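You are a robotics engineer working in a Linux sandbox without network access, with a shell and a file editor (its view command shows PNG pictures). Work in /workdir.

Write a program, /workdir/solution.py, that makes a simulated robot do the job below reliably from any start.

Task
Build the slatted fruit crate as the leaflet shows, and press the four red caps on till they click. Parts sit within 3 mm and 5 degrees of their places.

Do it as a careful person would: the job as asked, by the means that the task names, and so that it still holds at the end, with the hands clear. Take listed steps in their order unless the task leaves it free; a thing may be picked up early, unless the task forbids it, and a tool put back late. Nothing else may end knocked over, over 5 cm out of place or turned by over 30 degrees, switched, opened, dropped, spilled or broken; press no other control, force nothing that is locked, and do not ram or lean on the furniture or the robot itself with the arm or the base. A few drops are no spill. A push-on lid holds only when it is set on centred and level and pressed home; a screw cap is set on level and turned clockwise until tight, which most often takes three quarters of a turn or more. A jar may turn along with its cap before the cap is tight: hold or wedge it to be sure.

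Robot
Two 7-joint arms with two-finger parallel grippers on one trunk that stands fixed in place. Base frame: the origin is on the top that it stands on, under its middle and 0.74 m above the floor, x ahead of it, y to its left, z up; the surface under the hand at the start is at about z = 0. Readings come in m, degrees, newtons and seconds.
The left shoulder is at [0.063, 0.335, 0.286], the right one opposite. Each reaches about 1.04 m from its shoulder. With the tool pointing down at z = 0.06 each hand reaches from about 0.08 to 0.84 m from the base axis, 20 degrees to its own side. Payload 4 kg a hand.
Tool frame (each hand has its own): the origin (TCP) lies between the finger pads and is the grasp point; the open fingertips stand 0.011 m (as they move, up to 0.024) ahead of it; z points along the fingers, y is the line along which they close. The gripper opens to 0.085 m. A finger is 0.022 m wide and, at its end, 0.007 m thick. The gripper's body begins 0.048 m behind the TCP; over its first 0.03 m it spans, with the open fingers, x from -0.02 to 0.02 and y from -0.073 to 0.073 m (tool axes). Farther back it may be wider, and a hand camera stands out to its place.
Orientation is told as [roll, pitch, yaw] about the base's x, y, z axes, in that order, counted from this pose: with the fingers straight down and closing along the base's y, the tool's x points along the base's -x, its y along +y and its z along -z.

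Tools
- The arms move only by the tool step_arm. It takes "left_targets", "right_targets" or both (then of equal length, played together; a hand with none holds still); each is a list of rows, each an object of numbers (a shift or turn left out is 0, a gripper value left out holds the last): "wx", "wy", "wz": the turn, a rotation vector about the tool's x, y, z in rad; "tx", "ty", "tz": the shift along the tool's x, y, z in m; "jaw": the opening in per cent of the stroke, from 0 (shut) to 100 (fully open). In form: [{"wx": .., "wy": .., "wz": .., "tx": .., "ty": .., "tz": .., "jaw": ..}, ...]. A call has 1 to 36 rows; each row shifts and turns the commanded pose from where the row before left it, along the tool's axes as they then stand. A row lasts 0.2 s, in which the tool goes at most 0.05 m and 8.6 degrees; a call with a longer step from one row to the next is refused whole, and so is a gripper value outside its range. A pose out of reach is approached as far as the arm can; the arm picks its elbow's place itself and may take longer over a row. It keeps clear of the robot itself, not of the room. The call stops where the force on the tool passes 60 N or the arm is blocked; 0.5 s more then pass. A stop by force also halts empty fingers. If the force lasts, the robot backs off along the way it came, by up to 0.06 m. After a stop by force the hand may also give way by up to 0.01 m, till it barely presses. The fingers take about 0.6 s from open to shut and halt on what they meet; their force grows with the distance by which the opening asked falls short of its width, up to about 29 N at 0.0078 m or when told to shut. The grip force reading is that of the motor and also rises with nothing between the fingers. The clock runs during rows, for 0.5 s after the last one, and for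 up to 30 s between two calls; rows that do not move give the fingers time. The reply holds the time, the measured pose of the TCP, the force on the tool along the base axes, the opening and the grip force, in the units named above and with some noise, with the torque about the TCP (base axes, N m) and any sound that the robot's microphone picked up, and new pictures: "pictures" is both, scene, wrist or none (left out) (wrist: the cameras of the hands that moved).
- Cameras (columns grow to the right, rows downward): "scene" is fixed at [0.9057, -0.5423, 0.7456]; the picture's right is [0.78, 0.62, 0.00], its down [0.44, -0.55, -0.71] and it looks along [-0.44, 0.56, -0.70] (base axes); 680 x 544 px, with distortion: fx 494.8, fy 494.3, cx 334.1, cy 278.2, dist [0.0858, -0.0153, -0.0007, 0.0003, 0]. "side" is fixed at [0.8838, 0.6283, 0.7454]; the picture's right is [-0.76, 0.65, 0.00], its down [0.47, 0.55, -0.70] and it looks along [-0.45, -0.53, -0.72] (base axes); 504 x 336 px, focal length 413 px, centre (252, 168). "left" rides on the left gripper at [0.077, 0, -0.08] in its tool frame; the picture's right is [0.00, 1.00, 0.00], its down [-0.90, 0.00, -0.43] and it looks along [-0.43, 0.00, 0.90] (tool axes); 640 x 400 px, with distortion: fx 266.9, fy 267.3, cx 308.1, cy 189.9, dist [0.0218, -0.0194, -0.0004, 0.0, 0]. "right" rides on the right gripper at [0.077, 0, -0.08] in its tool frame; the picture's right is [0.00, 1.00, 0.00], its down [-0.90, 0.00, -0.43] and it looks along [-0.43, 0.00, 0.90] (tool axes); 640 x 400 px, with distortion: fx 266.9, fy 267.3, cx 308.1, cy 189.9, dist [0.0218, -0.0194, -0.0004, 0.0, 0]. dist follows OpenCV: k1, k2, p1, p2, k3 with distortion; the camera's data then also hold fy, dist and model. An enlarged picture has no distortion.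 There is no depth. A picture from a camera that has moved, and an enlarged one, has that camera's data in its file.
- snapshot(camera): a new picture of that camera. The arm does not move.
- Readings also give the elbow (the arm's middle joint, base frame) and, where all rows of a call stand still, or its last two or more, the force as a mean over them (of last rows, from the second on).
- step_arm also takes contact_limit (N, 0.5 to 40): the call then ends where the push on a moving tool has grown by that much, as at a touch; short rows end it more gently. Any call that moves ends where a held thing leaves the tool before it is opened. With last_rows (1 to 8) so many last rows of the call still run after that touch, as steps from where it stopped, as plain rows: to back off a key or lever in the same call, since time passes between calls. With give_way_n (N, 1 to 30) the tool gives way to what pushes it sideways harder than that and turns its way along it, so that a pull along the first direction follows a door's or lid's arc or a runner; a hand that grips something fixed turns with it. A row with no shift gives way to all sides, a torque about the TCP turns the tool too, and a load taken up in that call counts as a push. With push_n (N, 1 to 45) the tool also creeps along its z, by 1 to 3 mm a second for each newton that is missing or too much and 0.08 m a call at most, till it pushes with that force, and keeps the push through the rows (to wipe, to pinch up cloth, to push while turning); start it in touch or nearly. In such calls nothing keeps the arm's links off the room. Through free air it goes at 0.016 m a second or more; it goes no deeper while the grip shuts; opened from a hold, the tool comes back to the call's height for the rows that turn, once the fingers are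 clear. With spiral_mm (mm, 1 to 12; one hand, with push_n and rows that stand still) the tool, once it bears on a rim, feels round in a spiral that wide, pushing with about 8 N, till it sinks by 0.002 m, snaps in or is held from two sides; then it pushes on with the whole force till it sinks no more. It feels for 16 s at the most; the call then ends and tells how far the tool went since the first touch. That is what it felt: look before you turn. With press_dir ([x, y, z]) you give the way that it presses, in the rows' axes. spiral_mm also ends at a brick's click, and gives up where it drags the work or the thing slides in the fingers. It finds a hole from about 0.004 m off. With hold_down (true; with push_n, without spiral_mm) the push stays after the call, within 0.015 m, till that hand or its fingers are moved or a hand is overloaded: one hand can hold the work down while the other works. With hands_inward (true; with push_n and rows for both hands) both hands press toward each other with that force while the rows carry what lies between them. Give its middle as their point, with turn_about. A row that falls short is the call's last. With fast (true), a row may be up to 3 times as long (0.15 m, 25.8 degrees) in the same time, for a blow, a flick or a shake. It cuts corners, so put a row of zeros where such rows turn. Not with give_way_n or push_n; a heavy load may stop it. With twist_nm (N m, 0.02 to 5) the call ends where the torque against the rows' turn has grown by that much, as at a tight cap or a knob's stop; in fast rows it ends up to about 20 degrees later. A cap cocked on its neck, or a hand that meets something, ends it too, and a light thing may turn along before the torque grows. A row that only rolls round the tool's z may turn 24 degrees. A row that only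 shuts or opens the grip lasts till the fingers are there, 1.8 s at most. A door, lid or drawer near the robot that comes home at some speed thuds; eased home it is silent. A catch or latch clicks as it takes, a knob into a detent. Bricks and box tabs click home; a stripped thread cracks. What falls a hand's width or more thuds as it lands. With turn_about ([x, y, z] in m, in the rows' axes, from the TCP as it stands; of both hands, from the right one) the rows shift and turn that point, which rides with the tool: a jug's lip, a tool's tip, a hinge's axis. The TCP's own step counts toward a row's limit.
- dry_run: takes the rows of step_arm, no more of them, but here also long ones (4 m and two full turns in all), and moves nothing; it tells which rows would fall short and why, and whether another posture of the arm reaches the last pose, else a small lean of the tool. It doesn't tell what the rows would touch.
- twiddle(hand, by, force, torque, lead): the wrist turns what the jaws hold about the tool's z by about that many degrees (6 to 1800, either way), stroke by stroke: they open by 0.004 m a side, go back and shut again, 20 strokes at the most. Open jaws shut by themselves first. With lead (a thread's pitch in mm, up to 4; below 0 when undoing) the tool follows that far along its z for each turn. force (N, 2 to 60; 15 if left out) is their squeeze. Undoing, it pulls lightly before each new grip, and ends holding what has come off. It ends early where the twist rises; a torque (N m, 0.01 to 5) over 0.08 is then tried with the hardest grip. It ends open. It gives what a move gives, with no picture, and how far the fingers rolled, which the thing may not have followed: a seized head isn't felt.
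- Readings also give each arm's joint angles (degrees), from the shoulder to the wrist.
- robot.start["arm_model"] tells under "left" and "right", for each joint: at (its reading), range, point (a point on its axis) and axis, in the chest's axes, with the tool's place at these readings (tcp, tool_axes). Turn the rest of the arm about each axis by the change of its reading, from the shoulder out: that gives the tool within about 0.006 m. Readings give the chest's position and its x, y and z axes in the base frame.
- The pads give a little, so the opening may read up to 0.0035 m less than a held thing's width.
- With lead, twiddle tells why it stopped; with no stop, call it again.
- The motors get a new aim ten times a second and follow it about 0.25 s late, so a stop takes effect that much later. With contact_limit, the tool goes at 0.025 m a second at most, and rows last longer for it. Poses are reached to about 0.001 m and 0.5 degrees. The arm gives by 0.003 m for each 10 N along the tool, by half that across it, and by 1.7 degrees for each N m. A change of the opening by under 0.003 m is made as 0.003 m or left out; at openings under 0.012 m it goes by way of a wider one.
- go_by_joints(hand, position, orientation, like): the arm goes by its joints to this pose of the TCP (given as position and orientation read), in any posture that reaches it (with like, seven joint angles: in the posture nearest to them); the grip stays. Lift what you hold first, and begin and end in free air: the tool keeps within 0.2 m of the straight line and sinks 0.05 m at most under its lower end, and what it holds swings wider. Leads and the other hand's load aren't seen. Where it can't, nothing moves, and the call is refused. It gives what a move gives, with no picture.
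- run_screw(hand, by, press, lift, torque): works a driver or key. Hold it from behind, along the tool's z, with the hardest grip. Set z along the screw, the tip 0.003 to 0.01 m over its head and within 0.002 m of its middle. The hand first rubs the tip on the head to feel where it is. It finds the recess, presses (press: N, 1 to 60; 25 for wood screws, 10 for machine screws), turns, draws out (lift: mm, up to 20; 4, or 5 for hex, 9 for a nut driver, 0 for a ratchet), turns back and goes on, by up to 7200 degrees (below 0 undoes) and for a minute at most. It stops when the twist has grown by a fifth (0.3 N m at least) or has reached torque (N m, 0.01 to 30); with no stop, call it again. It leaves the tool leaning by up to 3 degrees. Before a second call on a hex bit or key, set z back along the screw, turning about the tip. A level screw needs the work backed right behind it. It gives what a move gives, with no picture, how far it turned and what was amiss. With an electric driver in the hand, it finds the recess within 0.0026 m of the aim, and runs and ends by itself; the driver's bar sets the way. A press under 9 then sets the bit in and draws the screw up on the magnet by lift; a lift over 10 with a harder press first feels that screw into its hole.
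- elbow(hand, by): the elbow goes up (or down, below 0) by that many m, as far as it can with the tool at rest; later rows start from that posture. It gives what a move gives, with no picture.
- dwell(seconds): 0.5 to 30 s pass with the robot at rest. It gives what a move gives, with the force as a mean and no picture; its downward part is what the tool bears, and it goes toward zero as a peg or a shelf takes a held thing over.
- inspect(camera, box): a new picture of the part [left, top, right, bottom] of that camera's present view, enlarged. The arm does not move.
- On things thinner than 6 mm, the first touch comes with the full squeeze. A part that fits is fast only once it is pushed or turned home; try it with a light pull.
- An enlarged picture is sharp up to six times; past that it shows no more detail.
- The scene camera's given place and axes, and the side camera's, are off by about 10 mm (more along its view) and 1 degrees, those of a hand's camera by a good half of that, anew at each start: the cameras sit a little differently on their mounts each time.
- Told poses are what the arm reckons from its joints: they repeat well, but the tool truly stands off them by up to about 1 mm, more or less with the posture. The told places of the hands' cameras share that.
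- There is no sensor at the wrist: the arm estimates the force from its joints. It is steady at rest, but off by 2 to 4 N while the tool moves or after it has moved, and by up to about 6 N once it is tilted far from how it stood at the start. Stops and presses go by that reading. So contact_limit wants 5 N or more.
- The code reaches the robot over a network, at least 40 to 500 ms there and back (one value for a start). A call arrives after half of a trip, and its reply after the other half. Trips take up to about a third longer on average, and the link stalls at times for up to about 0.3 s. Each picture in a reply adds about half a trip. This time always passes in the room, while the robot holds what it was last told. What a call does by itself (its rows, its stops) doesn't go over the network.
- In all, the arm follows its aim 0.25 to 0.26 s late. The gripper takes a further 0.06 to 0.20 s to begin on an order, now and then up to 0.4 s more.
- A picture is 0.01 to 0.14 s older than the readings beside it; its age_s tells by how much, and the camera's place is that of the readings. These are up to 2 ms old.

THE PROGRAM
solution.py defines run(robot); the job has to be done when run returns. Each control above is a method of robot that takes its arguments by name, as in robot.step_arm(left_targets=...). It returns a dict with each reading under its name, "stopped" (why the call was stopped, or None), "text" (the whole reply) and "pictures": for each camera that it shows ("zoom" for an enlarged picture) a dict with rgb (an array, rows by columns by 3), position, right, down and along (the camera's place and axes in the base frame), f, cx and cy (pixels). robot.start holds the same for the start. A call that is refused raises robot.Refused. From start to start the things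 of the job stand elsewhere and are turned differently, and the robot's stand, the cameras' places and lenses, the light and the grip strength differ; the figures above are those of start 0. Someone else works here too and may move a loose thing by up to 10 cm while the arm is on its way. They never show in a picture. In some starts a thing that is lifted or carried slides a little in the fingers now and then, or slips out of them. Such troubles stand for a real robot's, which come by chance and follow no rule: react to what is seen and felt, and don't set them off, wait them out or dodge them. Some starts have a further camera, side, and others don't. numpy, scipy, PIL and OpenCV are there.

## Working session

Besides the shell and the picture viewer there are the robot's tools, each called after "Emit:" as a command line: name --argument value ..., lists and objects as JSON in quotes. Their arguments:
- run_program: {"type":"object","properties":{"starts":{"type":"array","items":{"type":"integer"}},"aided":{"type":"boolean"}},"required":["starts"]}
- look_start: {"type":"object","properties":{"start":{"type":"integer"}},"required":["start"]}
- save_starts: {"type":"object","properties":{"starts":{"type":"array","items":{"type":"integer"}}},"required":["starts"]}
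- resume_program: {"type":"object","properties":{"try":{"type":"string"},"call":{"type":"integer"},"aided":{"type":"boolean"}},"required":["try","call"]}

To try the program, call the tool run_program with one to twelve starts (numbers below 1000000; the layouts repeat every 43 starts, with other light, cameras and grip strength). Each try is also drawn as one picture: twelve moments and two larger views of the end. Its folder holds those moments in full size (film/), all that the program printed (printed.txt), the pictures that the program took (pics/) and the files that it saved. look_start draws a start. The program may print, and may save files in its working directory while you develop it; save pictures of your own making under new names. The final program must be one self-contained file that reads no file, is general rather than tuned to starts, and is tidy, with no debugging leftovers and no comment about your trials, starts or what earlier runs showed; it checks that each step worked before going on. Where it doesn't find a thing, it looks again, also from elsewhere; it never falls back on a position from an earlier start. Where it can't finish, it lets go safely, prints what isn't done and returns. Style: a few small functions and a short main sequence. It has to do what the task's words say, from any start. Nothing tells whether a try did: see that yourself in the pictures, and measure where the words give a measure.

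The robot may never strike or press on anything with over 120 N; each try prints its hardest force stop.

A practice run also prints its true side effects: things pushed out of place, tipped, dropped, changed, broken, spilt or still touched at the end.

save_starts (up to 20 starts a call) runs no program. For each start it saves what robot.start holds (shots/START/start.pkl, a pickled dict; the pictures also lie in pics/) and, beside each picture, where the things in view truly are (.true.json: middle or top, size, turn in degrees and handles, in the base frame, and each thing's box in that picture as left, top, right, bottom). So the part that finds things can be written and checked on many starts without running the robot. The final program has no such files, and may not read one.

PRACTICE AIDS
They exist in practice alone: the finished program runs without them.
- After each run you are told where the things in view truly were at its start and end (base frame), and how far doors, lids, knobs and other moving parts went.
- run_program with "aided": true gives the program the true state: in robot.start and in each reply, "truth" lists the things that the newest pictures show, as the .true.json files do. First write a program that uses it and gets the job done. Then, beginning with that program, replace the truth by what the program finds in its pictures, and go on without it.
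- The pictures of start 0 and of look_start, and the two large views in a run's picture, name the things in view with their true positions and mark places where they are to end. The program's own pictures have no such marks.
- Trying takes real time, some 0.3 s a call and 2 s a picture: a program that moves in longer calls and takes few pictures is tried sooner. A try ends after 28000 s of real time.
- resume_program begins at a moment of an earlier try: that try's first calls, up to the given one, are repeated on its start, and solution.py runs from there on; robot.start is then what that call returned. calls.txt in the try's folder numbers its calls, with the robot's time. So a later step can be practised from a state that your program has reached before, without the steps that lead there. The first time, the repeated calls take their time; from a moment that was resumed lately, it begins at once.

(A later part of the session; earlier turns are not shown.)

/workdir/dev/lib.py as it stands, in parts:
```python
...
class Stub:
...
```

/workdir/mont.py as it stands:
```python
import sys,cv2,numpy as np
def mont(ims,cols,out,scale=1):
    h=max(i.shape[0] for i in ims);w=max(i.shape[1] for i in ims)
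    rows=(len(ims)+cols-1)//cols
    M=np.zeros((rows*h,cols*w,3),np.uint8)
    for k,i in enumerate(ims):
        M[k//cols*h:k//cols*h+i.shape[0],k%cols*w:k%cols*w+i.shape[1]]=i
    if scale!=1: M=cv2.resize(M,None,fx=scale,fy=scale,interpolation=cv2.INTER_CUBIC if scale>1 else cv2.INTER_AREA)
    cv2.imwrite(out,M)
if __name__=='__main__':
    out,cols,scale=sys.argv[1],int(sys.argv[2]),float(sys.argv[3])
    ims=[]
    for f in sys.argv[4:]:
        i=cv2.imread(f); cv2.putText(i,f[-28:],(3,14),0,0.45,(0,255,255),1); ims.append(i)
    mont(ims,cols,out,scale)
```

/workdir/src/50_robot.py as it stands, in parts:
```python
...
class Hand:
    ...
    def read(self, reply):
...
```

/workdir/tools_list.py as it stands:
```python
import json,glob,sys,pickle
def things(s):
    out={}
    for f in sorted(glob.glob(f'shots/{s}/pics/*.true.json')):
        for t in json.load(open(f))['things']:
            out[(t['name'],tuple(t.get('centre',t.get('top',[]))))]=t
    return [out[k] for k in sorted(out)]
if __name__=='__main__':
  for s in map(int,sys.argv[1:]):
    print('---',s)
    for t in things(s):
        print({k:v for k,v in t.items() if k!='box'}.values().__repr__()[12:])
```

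Emit:
run_program --starts '[45,57,58,59,62,64,65,67,70,71,72,106]'

```text
start 45: the program ran to its end; ended at 2191 s after 921 calls; force stops 0; side effects: none; picture: runs/028_start45/film.png
truly, at the start (base frame, m): crate bottom frame middle [0.466, -0.052, 0.01], turned -4.0 degrees; floor slat middle [0.573, -0.406, 0.02], turned 90.0 degrees; corner post middle [0.638, 0.157, 0.021], turned 8.0 degrees; long side slat middle [0.46, -0.325, 0.028], turned 90.0 degrees; green end slat middle [0.449, 0.225, 0.028], turned 92.0 degrees; floor slat middle [0.573, -0.352, 0.02], turned 90.0 degrees; corner post middle [0.575, 0.19, 0.021], turned -13.0 degrees; long side slat middle [0.425, -0.325, 0.028], turned 90.0 degrees; green end slat middle [0.414, 0.224, 0.028], turned 92.0 degrees; floor slat middle [0.573, -0.298, 0.02], turned 90.0 degrees; corner post middle [0.49, 0.256, 0.06], turned 100.0 degrees; long side slat middle [0.39, -0.325, 0.028], turned 90.0 degrees; green end slat middle [0.379, 0.223, 0.028], turned 92.0 degrees; floor slat middle [0.573, -0.244, 0.02], turned 90.0 degrees; corner post middle [0.522, 0.305, 0.062], turned 92.0 degrees; long side slat middle [0.355, -0.325, 0.028], turned 90.0 degrees
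truly, at the end (base frame, m): crate bottom frame middle [0.467, -0.052, 0.01], turned -5.0 degrees; floor slat middle [0.392, -0.046, 0.016], turned 175.0 degrees; corner post middle [0.359, 0.044, 0.058], turned 86.0 degrees; long side slat middle [0.474, 0.035, 0.08], turned -5.0 degrees; green end slat middle [0.353, -0.043, 0.04], turned 85.0 degrees; floor slat middle [0.442, -0.049, 0.016], turned 176.0 degrees; corner post middle [0.345, -0.129, 0.058], turned 85.0 degrees; long side slat middle [0.46, -0.138, 0.04], turned -5.0 degrees; green end slat middle [0.582, -0.061, 0.08], turned 85.0 degrees; floor slat middle [0.492, -0.054, 0.016], turned 175.0 degrees; corner post middle [0.575, -0.147, 0.058], turned 85.0 degrees; long side slat middle [0.474, 0.035, 0.04], turned -5.0 degrees; green end slat middle [0.353, -0.043, 0.08], turned 85.0 degrees; floor slat middle [0.542, -0.058, 0.016], turned 175.0 degrees; corner post middle [0.588, 0.026, 0.058], turned 85.0 degrees; long side slat middle [0.46, -0.138, 0.08], turned -5.0 degrees
Setback: the green slat slipped out of the fingers
Setback: the long slat slipped out of the fingers

start 57: the program ran to its end; ended at 1772 s after 640 calls; force stops 0; side effects: none; picture: runs/028_start57/film.png
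truly, at the start (base frame, m): crate bottom frame middle [0.511, -0.158, 0.01], turned 89.0 degrees; floor slat middle [0.62, -0.508, 0.02], turned 90.0 degrees; corner post middle [0.638, 0.03, 0.06], turned 75.0 degrees; long side slat middle [0.507, -0.427, 0.028], turned 90.0 degrees; green end slat middle [0.501, 0.125, 0.028], turned 89.0 degrees; floor slat middle [0.62, -0.454, 0.02], turned 90.0 degrees; corner post middle [0.567, 0.286, 0.013], turned -27.0 degrees; long side slat middle [0.472, -0.427, 0.028], turned 90.0 degrees; green end slat middle [0.466, 0.125, 0.028], turned 89.0 degrees; floor slat middle [0.619, -0.4, 0.02], turned 90.0 degrees; corner post middle [0.673, 0.259, 0.052], turned 30.0 degrees; long side slat middle [0.437, -0.427, 0.028], turned 90.0 degrees; green end slat middle [0.431, 0.126, 0.028], turned 89.0 degrees; floor slat middle [0.619, -0.346, 0.02], turned 90.0 degrees; corner post middle [0.533, 0.109, 0.06], turned -5.0 degrees; long side slat middle [0.402, -0.428, 0.028], turned 90.0 degrees
truly, at the end (base frame, m): crate bottom frame middle [0.506, -0.159, 0.01], turned 89.0 degrees; floor slat middle [0.442, -0.158, 0.025], turned 161.0 degrees; corner post middle [0.368, -0.204, 0.013], turned 164.0 degrees; long side slat middle [0.486, -0.595, 0.02], turned -180.0 degrees; green end slat middle [0.501, 0.125, 0.028], turned 89.0 degrees; floor slat middle [0.508, -0.18, 0.02], turned 92.0 degrees; corner post middle [0.567, 0.286, 0.013], turned -27.0 degrees; long side slat middle [0.521, -0.001, 0.02], turned -180.0 degrees; green end slat middle [0.518, -0.56, 0.045], turned -1.0 degrees; floor slat middle [0.507, -0.134, 0.016], turned 89.0 degrees; corner post middle [0.596, -0.046, 0.058], turned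 -1.0 degrees; long side slat middle [0.659, -0.177, 0.02], turned 90.0 degrees; green end slat middle [0.626, -0.106, 0.02], turned 89.0 degrees; floor slat middle [0.508, -0.084, 0.016], turned 89.0 degrees; corner post middle [0.501, -0.213, 0.013], turned 94.0 degrees; long side slat middle [0.554, -0.631, 0.02], turned 180.0 degrees
Setback: a floor slat is not in its seat
Setback: there is no way to get a floor slat to its seat
Setback: there is no way to get a floor slat to its seat
Setback: there is no way to get a floor slat to its seat
Setback: there is no way to get a floor slat to its seat
Setback: there is no way to get a floor slat to its seat
Setback: there is no way to get a floor slat to its seat
Setback: the right arm did not get through
Not done: 2 of the 4 floor slats
Not done: 3 of the 4 posts
Not done: 4 of the 4 green slats
Not done: 4 of the 4 long slats
Not done: 4 of the 4 caps

start 58: the program ran to its end; ended at 2318 s after 976 calls; force stops 0; side effects: none; picture: runs/028_start58/film.png
truly, at the start (base frame, m): crate bottom frame middle [0.429, 0.01, 0.01], turned 90.0 degrees; floor slat middle [0.573, -0.356, 0.02], turned 90.0 degrees; corner post middle [0.532, 0.201, 0.062], turned 96.0 degrees; long side slat middle [0.46, -0.275, 0.028], turned 90.0 degrees; green end slat middle [0.449, 0.27, 0.028], turned 96.0 degrees; floor slat middle [0.573, -0.302, 0.02], turned 90.0 degrees; corner post middle [0.644, 0.222, 0.021], turned -76.0 degrees; long side slat middle [0.425, -0.275, 0.028], turned 90.0 degrees; green end slat middle [0.414, 0.267, 0.028], turned 96.0 degrees; floor slat middle [0.573, -0.248, 0.02], turned 90.0 degrees; corner post middle [0.52, 0.305, 0.062], turned 96.0 degrees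; long side slat middle [0.39, -0.275, 0.028], turned 90.0 degrees; green end slat middle [0.379, 0.263, 0.028], turned 96.0 degrees; floor slat middle [0.573, -0.194, 0.02], turned 90.0 degrees; corner post middle [0.442, 0.4, 0.013], turned 109.0 degrees; long side slat middle [0.355, -0.275, 0.028], turned 90.0 degrees
truly, at the end (base frame, m): crate bottom frame middle [0.429, 0.01, 0.01], turned 90.0 degrees; floor slat middle [0.429, 0.034, 0.016], turned 90.0 degrees; corner post middle [0.342, -0.105, 0.058], turned 90.0 degrees; long side slat middle [0.516, 0.009, 0.08], turned 90.0 degrees; green end slat middle [0.43, 0.124, 0.08], turned 180.0 degrees; floor slat middle [0.43, 0.085, 0.016], turned 90.0 degrees; corner post middle [0.516, 0.124, 0.058], turned -180.0 degrees; long side slat middle [0.342, 0.01, 0.04], turned 90.0 degrees; green end slat middle [0.429, -0.105, 0.08], turned 180.0 degrees; floor slat middle [0.429, -0.016, 0.016], turned 90.0 degrees; corner post middle [0.516, -0.106, 0.058], turned 89.0 degrees; long side slat middle [0.517, 0.01, 0.04], turned 90.0 degrees; green end slat middle [0.429, 0.124, 0.04], turned 180.0 degrees; floor slat middle [0.428, -0.066, 0.016], turned 90.0 degrees; corner post middle [0.343, 0.125, 0.058], turned 180.0 degrees; long side slat middle [0.343, 0.01, 0.08], turned -90.0 degrees
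Setback: the floor slat slipped out of the fingers
Setback: the long slat slipped out of the fingers
Setback: the cap is no longer where it was

start 59: the program ran to its end; ended at 330 s after 163 calls; force stops 0; side effects: none; picture: runs/028_start59/film.png
truly, at the start (base frame, m): crate bottom frame middle [0.562, -0.058, 0.01], turned -13.0 degrees; floor slat middle [0.623, -0.406, 0.02], turned 90.0 degrees; corner post middle [0.555, 0.115, 0.052], turned 107.0 degrees; long side slat middle [0.51, -0.325, 0.028], turned 90.0 degrees; green end slat middle [0.509, 0.23, 0.028], turned 90.0 degrees; floor slat middle [0.623, -0.352, 0.02], turned 90.0 degrees; corner post middle [0.585, 0.204, 0.062], turned 90.0 degrees; long side slat middle [0.475, -0.325, 0.028], turned 90.0 degrees; green end slat middle [0.475, 0.23, 0.028], turned 90.0 degrees; floor slat middle [0.623, -0.298, 0.02], turned 90.0 degrees; corner post middle [0.546, 0.217, 0.021], turned -97.0 degrees; long side slat middle [0.44, -0.325, 0.028], turned 90.0 degrees; green end slat middle [0.44, 0.23, 0.028], turned 90.0 degrees; floor slat middle [0.623, -0.244, 0.02], turned 90.0 degrees; corner post middle [0.58, 0.344, 0.052], turned -109.0 degrees; long side slat middle [0.405, -0.325, 0.028], turned 90.0 degrees
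truly, at the end (base frame, m): crate bottom frame middle [0.562, -0.058, 0.01], turned -13.0 degrees; floor slat middle [0.623, -0.406, 0.02], turned 90.0 degrees; corner post middle [0.555, 0.115, 0.052], turned 107.0 degrees; long side slat middle [0.51, -0.325, 0.028], turned 90.0 degrees; green end slat middle [0.509, 0.23, 0.028], turned 90.0 degrees; floor slat middle [0.623, -0.352, 0.02], turned 90.0 degrees; corner post middle [0.585, 0.204, 0.062], turned 90.0 degrees; long side slat middle [0.475, -0.325, 0.028], turned 90.0 degrees; green end slat middle [0.475, 0.23, 0.028], turned 90.0 degrees; floor slat middle [0.623, -0.298, 0.02], turned 90.0 degrees; corner post middle [0.546, 0.217, 0.021], turned -97.0 degrees; long side slat middle [0.44, -0.325, 0.028], turned 90.0 degrees; green end slat middle [0.44, 0.23, 0.028], turned 90.0 degrees; floor slat middle [0.623, -0.244, 0.02], turned 90.0 degrees; corner post middle [0.58, 0.344, 0.052], turned -109.0 degrees; long side slat middle [0.405, -0.325, 0.028], turned 90.0 degrees
Setback: the left arm did not get through
Setback: the left arm did not get through
Setback: the left arm did not get through
Setback: the left arm did not get through
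Setback: the left arm did not get through
Setback: the left arm did not get through
Setback: the left arm did not get through
Setback: the left arm did not get through
Not done: 4 of the 4 floor slats
Not done: 4 of the 4 posts
Not done: 4 of the 4 green slats
Not done: 4 of the 4 long slats
Not done: 4 of the 4 caps

start 62: the program ran to its end; ended at 2021 s after 831 calls; force stops 0; side effects: none; picture: runs/028_start62/film.png
truly, at the start (base frame, m): crate bottom frame middle [0.487, -0.029, 0.01], turned 84.0 degrees; floor slat middle [0.623, -0.406, 0.02], turned 90.0 degrees; corner post middle [0.541, 0.18, 0.06], turned 170.0 degrees; long side slat middle [0.51, -0.325, 0.028], turned 90.0 degrees; green end slat middle [0.51, 0.23, 0.028], turned 90.0 degrees; floor slat middle [0.623, -0.352, 0.02], turned 90.0 degrees; corner post middle [0.68, 0.36, 0.052], turned 64.0 degrees; long side slat middle [0.475, -0.325, 0.028], turned 90.0 degrees; green end slat middle [0.475, 0.23, 0.028], turned 90.0 degrees; floor slat middle [0.623, -0.298, 0.02], turned 90.0 degrees; corner post middle [0.585, 0.256, 0.062], turned 90.0 degrees; long side slat middle [0.44, -0.325, 0.028], turned 90.0 degrees; green end slat middle [0.44, 0.23, 0.028], turned 90.0 degrees; floor slat middle [0.623, -0.244, 0.02], turned 90.0 degrees; corner post middle [0.594, 0.353, 0.052], turned 156.0 degrees; long side slat middle [0.405, -0.325, 0.028], turned 90.0 degrees
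truly, at the end (base frame, m): crate bottom frame middle [0.487, -0.03, 0.01], turned 84.0 degrees; floor slat middle [0.49, -0.006, 0.016], turned 84.0 degrees; corner post middle [0.389, -0.135, 0.058], turned 174.0 degrees; long side slat middle [0.401, -0.022, 0.08], turned 84.0 degrees; green end slat middle [0.5, 0.084, 0.08], turned 174.0 degrees; floor slat middle [0.485, -0.055, 0.016], turned 84.0 degrees; corner post middle [0.413, 0.093, 0.058], turned 84.0 degrees; long side slat middle [0.575, -0.039, 0.08], turned 84.0 degrees; green end slat middle [0.476, -0.145, 0.08], turned 174.0 degrees; floor slat middle [0.496, 0.044, 0.016], turned 84.0 degrees; corner post middle [0.563, -0.154, 0.058], turned 84.0 degrees; long side slat middle [0.575, -0.039, 0.04], turned 84.0 degrees; green end slat middle [0.5, 0.083, 0.04], turned 174.0 degrees; floor slat middle [0.48, -0.104, 0.016], turned 84.0 degrees; corner post middle [0.586, 0.075, 0.058], turned 174.0 degrees; long side slat middle [0.402, -0.021, 0.04], turned 84.0 degrees
Setback: the floor slat slipped out of the fingers

start 64: the program ran to its end; ended at 2008 s after 879 calls; force stops 0; side effects: none; picture: runs/028_start64/film.png
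truly, at the start (base frame, m): crate bottom frame middle [0.448, -0.088, 0.01], turned -80.0 degrees; floor slat middle [0.573, -0.456, 0.02], turned 90.0 degrees; corner post middle [0.61, 0.056, 0.052], turned -6.0 degrees; long side slat middle [0.46, -0.375, 0.028], turned 90.0 degrees; green end slat middle [0.46, 0.18, 0.028], turned 90.0 degrees; floor slat middle [0.573, -0.402, 0.02], turned 90.0 degrees; corner post middle [0.535, 0.154, 0.062], turned 90.0 degrees; long side slat middle [0.425, -0.375, 0.028], turned 90.0 degrees; green end slat middle [0.425, 0.18, 0.028], turned 90.0 degrees; floor slat middle [0.573, -0.348, 0.02], turned 90.0 degrees; corner post middle [0.619, 0.318, 0.052], turned -17.0 degrees; long side slat middle [0.39, -0.375, 0.028], turned 90.0 degrees; green end slat middle [0.39, 0.18, 0.028], turned 90.0 degrees; floor slat middle [0.573, -0.294, 0.02], turned 90.0 degrees; corner post middle [0.556, 0.298, 0.052], turned 35.0 degrees; long side slat middle [0.355, -0.375, 0.028], turned 90.0 degrees
truly, at the end (base frame, m): crate bottom frame middle [0.448, -0.088, 0.01], turned -80.0 degrees; floor slat middle [0.435, -0.014, 0.016], turned 100.0 degrees; corner post middle [0.554, -0.186, 0.058], turned 10.0 degrees; long side slat middle [0.364, -0.103, 0.08], turned -80.0 degrees; green end slat middle [0.469, -0.201, 0.08], turned 10.0 degrees; floor slat middle [0.444, -0.064, 0.016], turned 100.0 degrees; corner post middle [0.343, 0.01, 0.058], turned 100.0 degrees; long side slat middle [0.534, -0.073, 0.08], turned -80.0 degrees; green end slat middle [0.429, 0.025, 0.08], turned -170.0 degrees; floor slat middle [0.453, -0.113, 0.016], turned 100.0 degrees; corner post middle [0.514, 0.04, 0.058], turned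 10.0 degrees; long side slat middle [0.534, -0.073, 0.04], turned -80.0 degrees; green end slat middle [0.469, -0.201, 0.04], turned 10.0 degrees; floor slat middle [0.461, -0.161, 0.016], turned 100.0 degrees; corner post middle [0.383, -0.216, 0.058], turned 10.0 degrees; long side slat middle [0.363, -0.103, 0.04], turned -80.0 degrees
Setback: the cap is no longer where it was
Setback: the cap slipped out of the fingers

start 65: the program ran to its end; ended at 2057 s after 867 calls; force stops 0; side effects: none; picture: runs/028_start65/film.png
truly, at the start (base frame, m): crate bottom frame middle [0.532, 0.051, 0.01], turned -18.0 degrees; floor slat middle [0.623, -0.306, 0.02], turned 90.0 degrees; corner post middle [0.574, 0.239, 0.062], turned 89.0 degrees; long side slat middle [0.51, -0.225, 0.028], turned 90.0 degrees; green end slat middle [0.501, 0.319, 0.028], turned 89.0 degrees; floor slat middle [0.623, -0.252, 0.02], turned 90.0 degrees; corner post middle [0.648, 0.449, 0.013], turned -83.0 degrees; long side slat middle [0.475, -0.225, 0.028], turned 90.0 degrees; green end slat middle [0.466, 0.32, 0.028], turned 89.0 degrees; floor slat middle [0.623, -0.198, 0.02], turned 90.0 degrees; corner post middle [0.659, 0.527, 0.013], turned 79.0 degrees; long side slat middle [0.44, -0.225, 0.028], turned 90.0 degrees; green end slat middle [0.431, 0.321, 0.028], turned 89.0 degrees; floor slat middle [0.623, -0.144, 0.02], turned 90.0 degrees; corner post middle [0.539, 0.402, 0.06], turned -104.0 degrees; long side slat middle [0.405, -0.225, 0.028], turned 90.0 degrees
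truly, at the end (base frame, m): crate bottom frame middle [0.532, 0.051, 0.01], turned -18.0 degrees; floor slat middle [0.604, 0.027, 0.016], turned 162.0 degrees; corner post middle [0.669, 0.097, 0.058], turned 72.0 degrees; long side slat middle [0.505, -0.032, 0.08], turned -18.0 degrees; green end slat middle [0.643, 0.015, 0.04], turned 72.0 degrees; floor slat middle [0.556, 0.043, 0.016], turned 162.0 degrees; corner post middle [0.45, 0.169, 0.058], turned 162.0 degrees; long side slat middle [0.56, 0.132, 0.08], turned 162.0 degrees; green end slat middle [0.424, 0.087, 0.08], turned 72.0 degrees; floor slat middle [0.509, 0.059, 0.016], turned 162.0 degrees; corner post middle [0.396, 0.004, 0.058], turned -18.0 degrees; long side slat middle [0.506, -0.032, 0.04], turned -18.0 degrees; green end slat middle [0.642, 0.015, 0.08], turned 72.0 degrees; floor slat middle [0.461, 0.075, 0.016], turned 162.0 degrees; corner post middle [0.615, -0.068, 0.058], turned -108.0 degrees; long side slat middle [0.56, 0.132, 0.04], turned 162.0 degrees
Setback: the post slipped out of the fingers

start 67: the program ran to its end; ended at 2444 s after 969 calls; force stops 0; side effects: none; picture: runs/028_start67/film.png
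truly, at the start (base frame, m): crate bottom frame middle [0.547, -0.047, 0.01], turned 92.0 degrees; floor slat middle [0.618, -0.4, 0.02], turned 95.0 degrees; corner post middle [0.513, 0.12, 0.052], turned -85.0 degrees; long side slat middle [0.498, -0.329, 0.028], turned 95.0 degrees; green end slat middle [0.51, 0.23, 0.028], turned 90.0 degrees; floor slat middle [0.613, -0.346, 0.02], turned 95.0 degrees; corner post middle [0.585, 0.204, 0.062], turned 90.0 degrees; long side slat middle [0.463, -0.332, 0.028], turned 95.0 degrees; green end slat middle [0.475, 0.23, 0.028], turned 90.0 degrees; floor slat middle [0.608, -0.292, 0.02], turned 95.0 degrees; corner post middle [0.541, 0.416, 0.013], turned 176.0 degrees; long side slat middle [0.428, -0.335, 0.028], turned 95.0 degrees; green end slat middle [0.44, 0.23, 0.028], turned 90.0 degrees; floor slat middle [0.603, -0.238, 0.02], turned 95.0 degrees; corner post middle [0.609, 0.357, 0.052], turned 57.0 degrees; long side slat middle [0.393, -0.338, 0.028], turned 95.0 degrees
truly, at the end (base frame, m): crate bottom frame middle [0.547, -0.047, 0.01], turned 91.0 degrees; floor slat middle [0.545, 0.028, 0.016], turned 91.0 degrees; corner post middle [0.631, 0.07, 0.058], turned -89.0 degrees; long side slat middle [0.461, -0.049, 0.08], turned -89.0 degrees; green end slat middle [0.551, -0.161, 0.04], turned -179.0 degrees; floor slat middle [0.546, -0.022, 0.016], turned 91.0 degrees; corner post middle [0.457, 0.066, 0.058], turned 92.0 degrees; long side slat middle [0.635, -0.045, 0.08], turned -88.0 degrees; green end slat middle [0.545, 0.068, 0.04], turned -179.0 degrees; floor slat middle [0.548, -0.072, 0.016], turned 91.0 degrees; corner post middle [0.637, -0.16, 0.058], turned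 1.0 degrees; long side slat middle [0.461, -0.049, 0.04], turned -89.0 degrees; green end slat middle [0.545, 0.068, 0.08], turned -179.0 degrees; floor slat middle [0.549, -0.122, 0.016], turned 92.0 degrees; corner post middle [0.463, -0.164, 0.058], turned 91.0 degrees; long side slat middle [0.635, -0.045, 0.04], turned -88.0 degrees
Setback: the green slat slipped out of the fingers
Setback: the long slat slipped out of the fingers
Setback: the cap slipped out of the fingers

start 70: the program ran to its end; ended at 2189 s after 907 calls; force stops 0; side effects: none; picture: runs/028_start70/film.png
truly, at the start (base frame, m): crate bottom frame middle [0.51, 0.056, 0.01], turned -180.0 degrees; floor slat middle [0.573, -0.306, 0.02], turned 90.0 degrees; corner post middle [0.5, 0.237, 0.06], turned 70.0 degrees; long side slat middle [0.46, -0.225, 0.028], turned 90.0 degrees; green end slat middle [0.46, 0.33, 0.028], turned 90.0 degrees; floor slat middle [0.573, -0.252, 0.02], turned 90.0 degrees; corner post middle [0.323, 0.348, 0.052], turned 18.0 degrees; long side slat middle [0.425, -0.225, 0.028], turned 90.0 degrees; green end slat middle [0.425, 0.33, 0.028], turned 90.0 degrees; floor slat middle [0.573, -0.198, 0.02], turned 90.0 degrees; corner post middle [0.495, 0.365, 0.06], turned 103.0 degrees; long side slat middle [0.39, -0.225, 0.028], turned 90.0 degrees; green end slat middle [0.39, 0.33, 0.028], turned 90.0 degrees; floor slat middle [0.573, -0.144, 0.02], turned 90.0 degrees; corner post middle [0.563, 0.514, 0.013], turned -22.0 degrees; long side slat middle [0.355, -0.225, 0.028], turned 90.0 degrees
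truly, at the end (base frame, m): crate bottom frame middle [0.51, 0.056, 0.01], turned 180.0 degrees; floor slat middle [0.436, 0.056, 0.016], turned -180.0 degrees; corner post middle [0.625, -0.031, 0.058], turned 90.0 degrees; long side slat middle [0.51, -0.031, 0.08], turned 0.0 degrees; green end slat middle [0.396, 0.055, 0.08], turned -90.0 degrees; floor slat middle [0.486, 0.056, 0.016], turned 180.0 degrees; corner post middle [0.396, 0.142, 0.058], turned 0.0 degrees; long side slat middle [0.51, 0.142, 0.08], turned 0.0 degrees; green end slat middle [0.626, 0.056, 0.04], turned 90.0 degrees; floor slat middle [0.535, 0.055, 0.016], turned 180.0 degrees; corner post middle [0.626, 0.142, 0.058], turned 90.0 degrees; long side slat middle [0.51, -0.032, 0.04], turned 0.0 degrees; green end slat middle [0.626, 0.056, 0.08], turned 90.0 degrees; floor slat middle [0.585, 0.056, 0.016], turned -180.0 degrees; corner post middle [0.395, -0.032, 0.058], turned 180.0 degrees; long side slat middle [0.511, 0.142, 0.04], turned -180.0 degrees
Setback: the cap slipped out of the fingers
Setback: there is no way to get a cap to its seat

start 71: the program ran to its end; ended at 2053 s after 904 calls; force stops 0; side effects: none; picture: runs/028_start71/film.png
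truly, at the start (base frame, m): crate bottom frame middle [0.523, -0.037, 0.01], turned 87.0 degrees; floor slat middle [0.623, -0.406, 0.02], turned 90.0 degrees; corner post middle [0.585, 0.152, 0.062], turned 90.0 degrees; long side slat middle [0.51, -0.325, 0.028], turned 90.0 degrees; green end slat middle [0.51, 0.23, 0.028], turned 90.0 degrees; floor slat middle [0.623, -0.352, 0.02], turned 90.0 degrees; corner post middle [0.585, 0.204, 0.062], turned 90.0 degrees; long side slat middle [0.475, -0.325, 0.028], turned 90.0 degrees; green end slat middle [0.475, 0.23, 0.028], turned 90.0 degrees; floor slat middle [0.623, -0.298, 0.02], turned 90.0 degrees; corner post middle [0.681, 0.284, 0.021], turned 171.0 degrees; long side slat middle [0.44, -0.325, 0.028], turned 90.0 degrees; green end slat middle [0.44, 0.23, 0.028], turned 90.0 degrees; floor slat middle [0.623, -0.244, 0.02], turned 90.0 degrees; corner post middle [0.592, 0.344, 0.052], turned -146.0 degrees; long side slat middle [0.405, -0.325, 0.028], turned 90.0 degrees
truly, at the end (base frame, m): crate bottom frame middle [0.523, -0.037, 0.01], turned 87.0 degrees; floor slat middle [0.526, 0.038, 0.016], turned 87.0 degrees; corner post middle [0.615, 0.074, 0.058], turned 87.0 degrees; long side slat middle [0.61, -0.041, 0.08], turned 87.0 degrees; green end slat middle [0.517, -0.151, 0.08], turned -2.0 degrees; floor slat middle [0.524, -0.012, 0.016], turned -93.0 degrees; corner post middle [0.431, -0.148, 0.058], turned 87.0 degrees; long side slat middle [0.61, -0.041, 0.04], turned 88.0 degrees; green end slat middle [0.528, 0.078, 0.08], turned 177.0 degrees; floor slat middle [0.521, -0.062, 0.016], turned 87.0 degrees; corner post middle [0.605, -0.156, 0.058], turned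 177.0 degrees; long side slat middle [0.437, -0.033, 0.08], turned 87.0 degrees; green end slat middle [0.518, -0.152, 0.04], turned 177.0 degrees; floor slat middle [0.52, -0.112, 0.016], turned 88.0 degrees; corner post middle [0.441, 0.082, 0.058], turned 178.0 degrees; long side slat middle [0.436, -0.033, 0.04], turned 87.0 degrees
Setback: the floor slat slipped out of the fingers
Setback: the green slat slipped out of the fingers

start 72: the program ran to its end; ended at 2268 s after 901 calls; force stops 0; side effects: none; picture: runs/028_start72/film.png
truly, at the start (base frame, m): crate bottom frame middle [0.476, 0.03, 0.01], turned 91.0 degrees; floor slat middle [0.623, -0.356, 0.02], turned 90.0 degrees; corner post middle [0.619, 0.112, 0.013], turned 172.0 degrees; long side slat middle [0.51, -0.275, 0.028], turned 90.0 degrees; green end slat middle [0.51, 0.28, 0.028], turned 90.0 degrees; floor slat middle [0.623, -0.302, 0.02], turned 90.0 degrees; corner post middle [0.547, 0.251, 0.06], turned 3.0 degrees; long side slat middle [0.475, -0.275, 0.028], turned 90.0 degrees; green end slat middle [0.475, 0.28, 0.028], turned 90.0 degrees; floor slat middle [0.623, -0.248, 0.02], turned 90.0 degrees; corner post middle [0.739, 0.25, 0.013], turned 159.0 degrees; long side slat middle [0.44, -0.275, 0.028], turned 90.0 degrees; green end slat middle [0.44, 0.28, 0.028], turned 90.0 degrees; floor slat middle [0.623, -0.194, 0.02], turned 90.0 degrees; corner post middle [0.533, 0.45, 0.013], turned -65.0 degrees; long side slat middle [0.405, -0.275, 0.028], turned 90.0 degrees
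truly, at the end (base frame, m): crate bottom frame middle [0.476, 0.03, 0.01], turned 91.0 degrees; floor slat middle [0.475, 0.105, 0.016], turned 91.0 degrees; corner post middle [0.562, 0.146, 0.058], turned -89.0 degrees; long side slat middle [0.39, 0.029, 0.04], turned 91.0 degrees; green end slat middle [0.475, 0.145, 0.08], turned -179.0 degrees; floor slat middle [0.476, 0.055, 0.016], turned 90.0 degrees; corner post middle [0.564, -0.084, 0.058], turned 1.0 degrees; long side slat middle [0.563, 0.031, 0.08], turned -90.0 degrees; green end slat middle [0.478, -0.085, 0.08], turned -179.0 degrees; floor slat middle [0.477, 0.006, 0.016], turned 91.0 degrees; corner post middle [0.388, 0.144, 0.058], turned 1.0 degrees; long side slat middle [0.459, -0.157, 0.039], turned 85.0 degrees; green end slat middle [0.476, 0.145, 0.04], turned -179.0 degrees; floor slat middle [0.477, -0.045, 0.016], turned 90.0 degrees; corner post middle [0.391, -0.085, 0.058], turned 91.0 degrees; long side slat middle [0.563, 0.032, 0.04], turned 90.0 degrees
Setback: the long slat slipped out of the fingers
Setback: there is no way to get a long slat to its seat
Setback: there is no way to get a long slat to its seat
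Setback: there is no way to get a long slat to its seat
Setback: there is no way to get a long slat to its seat
Setback: there is no way to get a long slat to its seat
Setback: there is no way to get a long slat to its seat
Setback: there is no way to get a long slat to its seat
Setback: there is no way to get a long slat to its seat
Not done: 1 of the 4 long slats
Not done: 4 of the 4 caps

start 106: the program ran to its end; ended at 2127 s after 893 calls; force stops 0; side effects: none; picture: runs/028_start106/film.png
truly, at the start (base frame, m): crate bottom frame middle [0.488, -0.129, 0.01], turned 87.0 degrees; floor slat middle [0.623, -0.506, 0.02], turned 90.0 degrees; corner post middle [0.545, 0.086, 0.021], turned 177.0 degrees; long side slat middle [0.51, -0.425, 0.028], turned 90.0 degrees; green end slat middle [0.509, 0.13, 0.028], turned 90.0 degrees; floor slat middle [0.623, -0.452, 0.02], turned 90.0 degrees; corner post middle [0.536, 0.242, 0.052], turned 120.0 degrees; long side slat middle [0.475, -0.425, 0.028], turned 90.0 degrees; green end slat middle [0.475, 0.13, 0.028], turned 90.0 degrees; floor slat middle [0.623, -0.398, 0.02], turned 90.0 degrees; corner post middle [0.585, 0.156, 0.062], turned 90.0 degrees; long side slat middle [0.44, -0.425, 0.028], turned 90.0 degrees; green end slat middle [0.44, 0.13, 0.028], turned 90.0 degrees; floor slat middle [0.623, -0.344, 0.02], turned 90.0 degrees; corner post middle [0.585, 0.208, 0.062], turned 90.0 degrees; long side slat middle [0.405, -0.425, 0.028], turned 90.0 degrees
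truly, at the end (base frame, m): crate bottom frame middle [0.488, -0.129, 0.01], turned 87.0 degrees; floor slat middle [0.492, -0.054, 0.016], turned -93.0 degrees; corner post middle [0.408, -0.01, 0.058], turned -3.0 degrees; long side slat middle [0.402, -0.125, 0.08], turned -93.0 degrees; green end slat middle [0.495, -0.014, 0.08], turned 177.0 degrees; floor slat middle [0.489, -0.104, 0.016], turned 87.0 degrees; corner post middle [0.581, -0.018, 0.058], turned 88.0 degrees; long side slat middle [0.402, -0.125, 0.04], turned -93.0 degrees; green end slat middle [0.483, -0.244, 0.08], turned -3.0 degrees; floor slat middle [0.487, -0.154, 0.016], turned 87.0 degrees; corner post middle [0.57, -0.248, 0.058], turned 87.0 degrees; long side slat middle [0.576, -0.134, 0.08], turned -93.0 degrees; green end slat middle [0.494, -0.014, 0.04], turned -3.0 degrees; floor slat middle [0.484, -0.204, 0.016], turned 87.0 degrees; corner post middle [0.396, -0.239, 0.058], turned 87.0 degrees; long side slat middle [0.576, -0.134, 0.04], turned -93.0 degrees
Setback: the floor slat slipped out of the fingers
Setback: there is no way to get a floor slat to its seat
```

```bash
cd /workdir; W=150 ./L 028_start59 0 45 "recognise"; n=$(grep -m1 "SETBACK" runs/028_start57/log.txt | cut -d' ' -f1 | tr -d '['); echo; W=190 ./L 028_start57 $((n-34)) $n "recognise"
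```

```text
[6] blue 0.32 2460
[7] blue 0.37 2460
[19] searched [3.24 10.25 0. 0. 0. -6.63]
[19] calibrate right [-0.79 2.44 3.47 -0.11 -0.08 -0.29] 0.92
[21] short left [-223.03 4.18 -17.01 -2.12 6.43 -33.62] [463.78 -105.75 190. ] -90.0 [18. 0.]
[22] short left [-222.27 3.18 -17.26 -2.05 6.3 -33.61] [463.78 -105.75 190. ] -90.0 [18. 0.]
[23] short left [-221.92 2.18 -17.16 -1.91 6.79 -33.68] [463.78 -105.75 190. ] -90.0 [18. 0.]
[23] SETBACK the left arm did not get through
[25] blue 0.3 2381
[26] blue 0.36 2460
[38] calibrate right [-1.15 2.49 3.52 -0.12 -0.02 -0.29] 0.92
[40] short left [-221.4 3.85 -16.81 -2.12 6.58 -33.34] [463.75 -105.77 190. ] -90.0 [18. 0.]
[41] short left [-221.24 2.25 -16.96 -2.02 6.64 -33.45] [463.75 -105.77 190. ] -90.0 [18. 0.]
[42] short left [-220.77 1.85 -17.12 -1.9 7.02 -33.5 ] [463.75 -105.77 190. ] -90.0 [18. 0.]
[42] SETBACK the left arm did not get through
[44] blue 0.31 2400
[45] blue 0.36 2460

[228] check 0 0.77 [-0.14 -0.56 0.36 0.05 0.04 -0.02]
[228] check 1 0.87 [0.04 -0.11 0.43 0.23 -0.11 -0.27]
[228] check 2 0.86 [0.39 -0.11 0.41 0.17 -0.1 -0.23]
[228] check 3 0.79 [-0.5 0.19 0.4 0.34 -0. -0.35]
[228] check 4 0.87 [-0.18 -0.19 0.19 -0.13 -0.01 -0.33]
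[228] check 5 0.87 [0.36 0.25 0.2 0.02 0.29 -0.08]
[235] plan 6 10.05 [('left', 38, ([672.73, 258.47, 92.16]), 29.70, ([0.04, -0. ])), ('left', 38, ([600.65, -44.25, 98.03]), -1.07, ([0., -0.]))]
[239] grasp post [672.76 258.42 52.11] 0.89
[241] jaw left 25.9 [1.4 -2.3 0.4]
[246] sight post slip [-0.41 0.01 0.42 -0.28 -0.01 0.01] [0.89 0.95 0.9 0.97]
[249] sight post slip [-0.28 -0.04 0.7 -0.35 -0.08 0.02] [0.83 0.95 0.95 0.97]
[249] line_up 0.79 [0.22 -0.54 -0.54 -0.12 -0.05 0.3 ]
[250] line_up 0.52 [0.31 -0.14 -0.64 -0.12 -0.05 0.3 ]
[251] line_up 0.24 [-0. 0.26 -0.64 -0.12 -0.05 0.3 ]
[252] lower 7 [0.2 0.19 -0.4 ] [0. -0.5 -0.1]
[253] reply stopped in row 8 (left hand): contact
[253] lower 10.76 [0.52 1.08 -1.97] [1.6 -1.2 -0.3]
[262] searched [-1.38 4.81 0.4 0. 0. 0.15]
[262] check 0 0.26 [-0.11 0.25 0.39 0.08 0.13 0.18]
[262] check 1 0.41 [-0.39 -1.47 0. 0.39 -0.47 0.54]
[262] check 2 0.59 [-0.45 0.6 0.06 0.17 -0.1 -0.05]
[262] check 3 0.74 [-0.35 0.15 -0.04 0.12 -0.02 -0.1 ]
[262] check 4 0.05 [0.06 -0.04 0.09 -0.07 -0.08 -0.35]
[262] check 5 0.15 [-0.1 0.07 0.15 -0.11 0.38 -0.08]
[262] check 6 0.84 [-0.47 -0.14 -0.39 -0.04 0.02 -0.25]
[262] SETBACK a floor slat is not in its seat
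```

```bash
cd /workdir && sed -n 251,258p runs/028_start57/calls.txt; awk '$1>=250 && $1<=257 {print $1,$16,$17,$18}' runs/028_start57/joints.txt; ls runs/028_start57/film; awk '$1>=19 && $1<=24 {print $1,$2,$3,$4,$5,$6,$7,$8,"|",$16,$17,$18,"|",$19,$20,$21,"|",$22,$23,$24,$25,$26,$27}' runs/028_start59/joints.txt
cat > solution.py <<'EOF'
def run(robot):
    def say(tag, r):
        s = robot.snapshot(camera="scene")
        T = s['truth']; T = T['things'] if isinstance(T, dict) and 'things' in T else T
        print(tag, r['t'], r['left_position'], r['left_ft_force'], r['left_width'], [(t['centre'], t.get('tilt')) for t in T if 'frame' in t['name'] or t['name'] == 'corner post'])
    say('start', robot.start)
    say('open', robot.step_arm(left_targets=[{"jaw": 38 / 0.85}, {}, {}]))
    say('up', robot.step_arm(left_targets=[{"tz": -0.0075}] * 6 + [{}, {}]))
EOF
```

```text
251 568.0 s step_arm
252 570.5 s step_arm
253 573.0 s step_arm
254 574.4 s step_arm
255 576.6 s step_arm
256 580.4 s step_arm
257 582.0 s step_arm
258 582.0 s inspect
250 0.6006 -0.0445 0.1147
251 0.6002 -0.0448 0.1147
252 0.6004 -0.045 0.1081
253 0.6009 -0.0461 0.0993
254 0.6007 -0.0465 0.0994
255 0.6007 -0.0463 0.1445
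256 0.4141 -0.2032 0.2305
257 0.4142 -0.2032 0.2304
00_0s.png
01_48s.png
02_134s.png
03_190s.png
04_275s.png
05_388s.png
06_601s.png
07_844s.png
08_1066s.png
09_1250s.png
10_1590s.png
11_1772s.png
20 118.6 -19.9 115.9 72.5 17.8 98.0 2.0 | 0.4507 0.444 0.4203 | 0.4504 -0.5672 0.4217 | 0.1391 0.4439 0.6829 0.2 -0.3829 0.679
21 175.4 -52.9 91.1 79.8 55.8 106.4 -19.7 | 0.4596 0.1011 0.2751 | 0.4505 -0.5672 0.4214 | 0.3918 0.345 0.545 0.2 -0.3829 0.679
22 175.6 -53.0 91.3 79.4 55.9 106.5 -19.6 | 0.4606 0.1003 0.2751 | 0.4505 -0.5671 0.4214 | 0.392 0.3441 0.5438 0.2 -0.3829 0.679
23 175.3 -52.9 91.0 79.7 56.0 106.0 -19.6 | 0.4616 0.1 0.2749 | 0.4504 -0.5672 0.4215 | 0.3919 0.345 0.5439 0.2 -0.3829 0.679
24 113.6 -36.1 84.0 72.4 37.9 107.7 -17.7 | 0.4496 0.4517 0.4192 | 0.4505 -0.5671 0.4215 | 0.167 0.5479 0.63 0.2 -0.3829 0.679
```

Emit:
resume_program --try "028_start57" --call 253 --aided true

```text
start 57: the program ran to its end; ended at 577 s after 5 calls; force stops 0; side effects: none; picture: runs/029_start57/film.png
truly, at the start (base frame, m): crate bottom frame middle [0.511, -0.158, 0.01], turned 89.0 degrees; floor slat middle [0.62, -0.508, 0.02], turned 90.0 degrees; corner post middle [0.638, 0.03, 0.06], turned 75.0 degrees; long side slat middle [0.507, -0.427, 0.028], turned 90.0 degrees; green end slat middle [0.501, 0.125, 0.028], turned 89.0 degrees; floor slat middle [0.62, -0.454, 0.02], turned 90.0 degrees; corner post middle [0.567, 0.286, 0.013], turned -27.0 degrees; long side slat middle [0.472, -0.427, 0.028], turned 90.0 degrees; green end slat middle [0.466, 0.125, 0.028], turned 89.0 degrees; floor slat middle [0.619, -0.4, 0.02], turned 90.0 degrees; corner post middle [0.673, 0.259, 0.052], turned 30.0 degrees; long side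 slat middle [0.437, -0.427, 0.028], turned 90.0 degrees; green end slat middle [0.431, 0.126, 0.028], turned 89.0 degrees; floor slat middle [0.619, -0.346, 0.02], turned 90.0 degrees; corner post middle [0.533, 0.109, 0.06], turned -5.0 degrees; long side slat middle [0.402, -0.428, 0.028], turned 90.0 degrees
truly, at the end (base frame, m): crate bottom frame middle [0.506, -0.159, 0.01], turned 89.0 degrees; floor slat middle [0.442, -0.158, 0.025], turned 161.0 degrees; corner post middle [0.368, -0.204, 0.013], turned 164.0 degrees; long side slat middle [0.507, -0.427, 0.028], turned 90.0 degrees; green end slat middle [0.501, 0.125, 0.028], turned 89.0 degrees; floor slat middle [0.507, -0.18, 0.02], turned 92.0 degrees; corner post middle [0.567, 0.286, 0.013], turned -27.0 degrees; long side slat middle [0.472, -0.427, 0.028], turned 90.0 degrees; green end slat middle [0.466, 0.125, 0.028], turned 89.0 degrees; floor slat middle [0.507, -0.134, 0.016], turned 89.0 degrees; corner post middle [0.596, -0.046, 0.058], turned -1.0 degrees; long side slat middle [0.437, -0.427, 0.028], turned 90.0 degrees; green end slat middle [0.431, 0.126, 0.028], turned 89.0 degrees; floor slat middle [0.508, -0.084, 0.016], turned 89.0 degrees; corner post middle [0.501, -0.213, 0.013], turned 94.0 degrees; long side slat middle [0.402, -0.428, 0.028], turned 90.0 degrees
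start 573.0 [0.6011, -0.0462, 0.0992] [1.6, -1.2, -0.3] 0.0259 [([0.506, -0.159, 0.01], 0), ([0.368, -0.204, 0.013], 90), ([0.567, 0.286, 0.013], 90), ([0.599, -0.046, 0.059], 4), ([0.501, -0.213, 0.013], 90)]
open 574.6 [0.6009, -0.0467, 0.0993] [1.2, -1.8, 0.8] 0.0381 [([0.506, -0.159, 0.01], 0), ([0.368, -0.204, 0.013], 90), ([0.567, 0.286, 0.013], 90), ([0.596, -0.046, 0.058], 0), ([0.501, -0.213, 0.013], 90)]
up 576.9 [0.6006, -0.0466, 0.1446] [1.4, -1.2, -2.6] 0.0381 [([0.506, -0.159, 0.01], 0), ([0.368, -0.204, 0.013], 90), ([0.567, 0.286, 0.013], 90), ([0.596, -0.046, 0.058], 0), ([0.501, -0.213, 0.013], 90)]
```

```bash
cd /workdir && export OMP_NUM_THREADS=1; python3 - <<'EOF'
exec(open('/workdir/dev/lib.py').read())
np.set_printoptions(precision=0)
m=Stub(0).start['arm_model']
for h in ('left','right'): print(h,'range',m[h]['range'],'\n at',m[h]['at'],'\n axis',np.round(m[h]['axis'][:3],2).tolist())
for h,sl,ps in (('left',slice(1,8),slice(15,18)),('right',slice(8,15),slice(18,21))):
    print(h,'starts j1,j2,j3:',' '.join('%d:%d/%d/%d'%(n,*Stub(n).start[h+'_joint angles'][:3]) for n in range(30)))
    for r in sorted(glob.glob('runs/028*')):
        J=np.loadtxt(r+'/joints.txt'); P=J[:,ps]; A=J[:,sl]; pk=A[(abs(P[:,2]-.42)<.01)&(abs(P[:,0]-.45)<.01)]
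        print(r[-8:],'first',pk[0],'last',pk[-1],'min',A.min(0)[:3],'max',A.max(0)[:3])
EOF
```

```text
left range [[-175.0, 175.0], [-126.0, 126.0], [-175.0, 175.0], [2.0, 145.0], [-175.0, 175.0], [-117.0, 117.0], [-175.0, 175.0]] 
 at [32.28, 12.84, 64.87, 96.09, -11.84, 78.53, -145.61] 
 axis [[0.0, 0.0, -1.0], [0.53, 0.85, 0.0], [0.19, -0.12, 0.98]]
right range [[-175.0, 175.0], [-126.0, 126.0], [-175.0, 175.0], [2.0, 145.0], [-175.0, 175.0], [-117.0, 117.0], [-175.0, 175.0]] 
 at [43.29, 20.79, -3.14, 84.17, 1.16, 75.0, 133.64] 
 axis [[0.0, 0.0, 1.0], [-0.69, 0.73, 0.0], [-0.26, -0.24, -0.93]]
left starts j1,j2,j3: 0:32/12/64 1:25/24/64 2:52/16/86 3:28/35/68 4:-39/30/-89 5:17/22/40 6:22/30/59 7:-43/28/-75 8:22/29/53 9:-10/14/29 10:36/31/64 11:-45/41/-79 12:-18/25/24 13:20/27/58 14:-21/27/-51 15:13/17/45 16:114/-30/69 17:-15/24/-40 18:34/10/67 19:36/26/77 20:30/25/52 21:-45/38/-87 22:0/6/33 23:4/25/41 24:-48/27/-70 25:-3/9/27 26:0/12/21 27:-3/18/36 28:15/20/37 29:-1/8/30
start106 first [-30.  13. -28.  73.   6.  95.   3.] last [-31.  13. -32.  72.   7.  96.   0.] min [-42.  12. -74.] max [54. 72.  0.]
_start45 first [-3. 16. 29. 69. -8. 97. 30.] last [-34.  15. -21.  70.   5.  96.  14.] min [-34.   7. -41.] max [74. 61. 64.]
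_start57 first [-18.  11. -19.  74.   4.  95.  -0.] last [-25.  13. -29.  73.   6.  96.  -3.] min [-38.  10. -63.] max [53. 61. 11.]
_start58 first [-16.  17.  16.  66.  -5.  98.  31.] last [-40.  18. -22.  65.   6.  98.  21.] min [-40.   7. -70.] max [76. 62. 52.]
_start59 first [119. -20. 116.  72.  18.  98.   2.] last [113. -36.  84.  73.  38. 108. -18.] min [ 98. -65.  66.] max [176.  -7. 128.]
_start62 first [ 3. 16. 35. 70. -9. 98. 30.] last [-27.  15.  -9.  69.   3.  97.  19.] min [-27.   8. -27.] max [75. 62. 71.]
_start64 first [-54.  22. -66.  71.  20.  99.  -6.] last [-57.  29. -80.  70.  29. 103. -14.] min [-57.  11. -86.] max [48. 66. 28.]
_start65 first [-62.  30. -66.  61.  28. 104.   7.] last [-50.  23. -33.  60.  13. 100.  21.] min [-66.   8. -80.] max [58. 72. 29.]
_start67 first [-11.  13.   8.  72.  -2.  96.  19.] last [-25.  14.  -8.  70.   2.  96.  17.] min [-39.   7. -59.] max [60. 60. 50.]
_start70 first [-44.  20. -24.  63.   8.  98.  21.] last [-43.  21. -20.  61.   7.  99.  25.] min [-47.   8. -67.] max [68. 63. 50.]
_start71 first [-36.  15. -21.  69.   5.  96.  16.] last [-48.  19. -42.  68.  13.  98.   9.] min [-58.   8. -80.] max [49. 71. 57.]
_start72 first [-23.  16.   4.  66.  -1.  97.  26.] last [-63.  29. -65.  63.  27. 103.   6.] min [-63.   8. -88.] max [39. 69. 31.]
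right starts j1,j2,j3: 0:43/20/-3 1:49/23/1 2:34/15/-9 3:18/27/-22 4:8/24/-30 5:26/29/-17 6:55/18/17 7:36/15/-8 8:45/19/0 9:51/24/3 10:5/23/-35 11:41/19/-3 12:50/23/2 13:39/18/-6 14:-14/31/-49 15:43/20/-1 16:43/19/-2 17:8/23/-32 18:38/18/-6 19:46/21/0 20:3/22/-35 21:25/13/-17 22:50/26/0 23:49/24/0 24:40/18/-4 25:49/25/0 26:45/21/0 27:52/29/0 28:36/16/-8 29:43/21/-2
start106 first [-23.  27.  30.  52. -14. 104.  47.] last [-44.  27. -12.  50.   6. 103.  35.] min [-44.   8. -39.] max [70. 67. 44.]
_start45 first [  5.  22.  53.  66. -18. 100.  43.] last [-39.  21. -14.  61.   5.  99.  27.] min [-39.   8. -32.] max [76. 60. 66.]
_start57 first [-33.  30.  18.  45.  -9. 105.  46.] last [-43.  30.  -5.  45.   3. 105.  40.] min [-43.   4. -38.] max [65. 58. 51.]
_start58 first [  9.  18.  50.  69. -14.  99.  37.] last [-42.  18. -29.  67.   8.  97.  16.] min [-43.   8. -74.] max [89. 58. 78.]
_start59 first [-12.  22.  35.  60. -13. 101.  43.] last [-43.  22. -20.  60.   8.  99.  26.] min [-43.  20. -42.] max [47. 51. 43.]
_start62 first [  4.  23.  55.  65. -19. 101.  45.] last [-30.  18.  -3.  64.   1.  98.  28.] min [-30.   8. -19.] max [82. 58. 87.]
_start64 first [-16.  25.  35.  57. -14. 102.  46.] last [-49.  25. -27.  56.  11. 101.  26.] min [-49.   8. -61.] max [63. 68. 46.]
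_start65 first [ 18.  19.  59.  70. -17.  99.  37.] last [-34.  15. -23.  70.   6.  97.  13.] min [-34.   9. -34.] max [74. 61. 72.]
_start67 first [-15.  22.  30.  60. -10. 100.  41.] last [-48.  22. -31.  61.  11.  99.  21.] min [-48.   9. -56.] max [52. 66. 38.]
_start70 first [ 16.  19.  57.  70. -16.  99.  37.] last [-52.  21. -55.  68.  18.  99.   2.] min [-56.   9. -84.] max [72. 67. 66.]
_start71 first [  3.  23.  55.  64. -19. 101.  46.] last [-46.  21. -29.  62.  11.  99.  21.] min [-47.   8. -50.] max [ 78.  62. 107.]
_start72 first [ 10.  20.  55.  68. -17. 100.  40.] last [-29.  15. -11.  69.   3.  97.  19.] min [-56.   7. -74.] max [83. 59. 73.]
```

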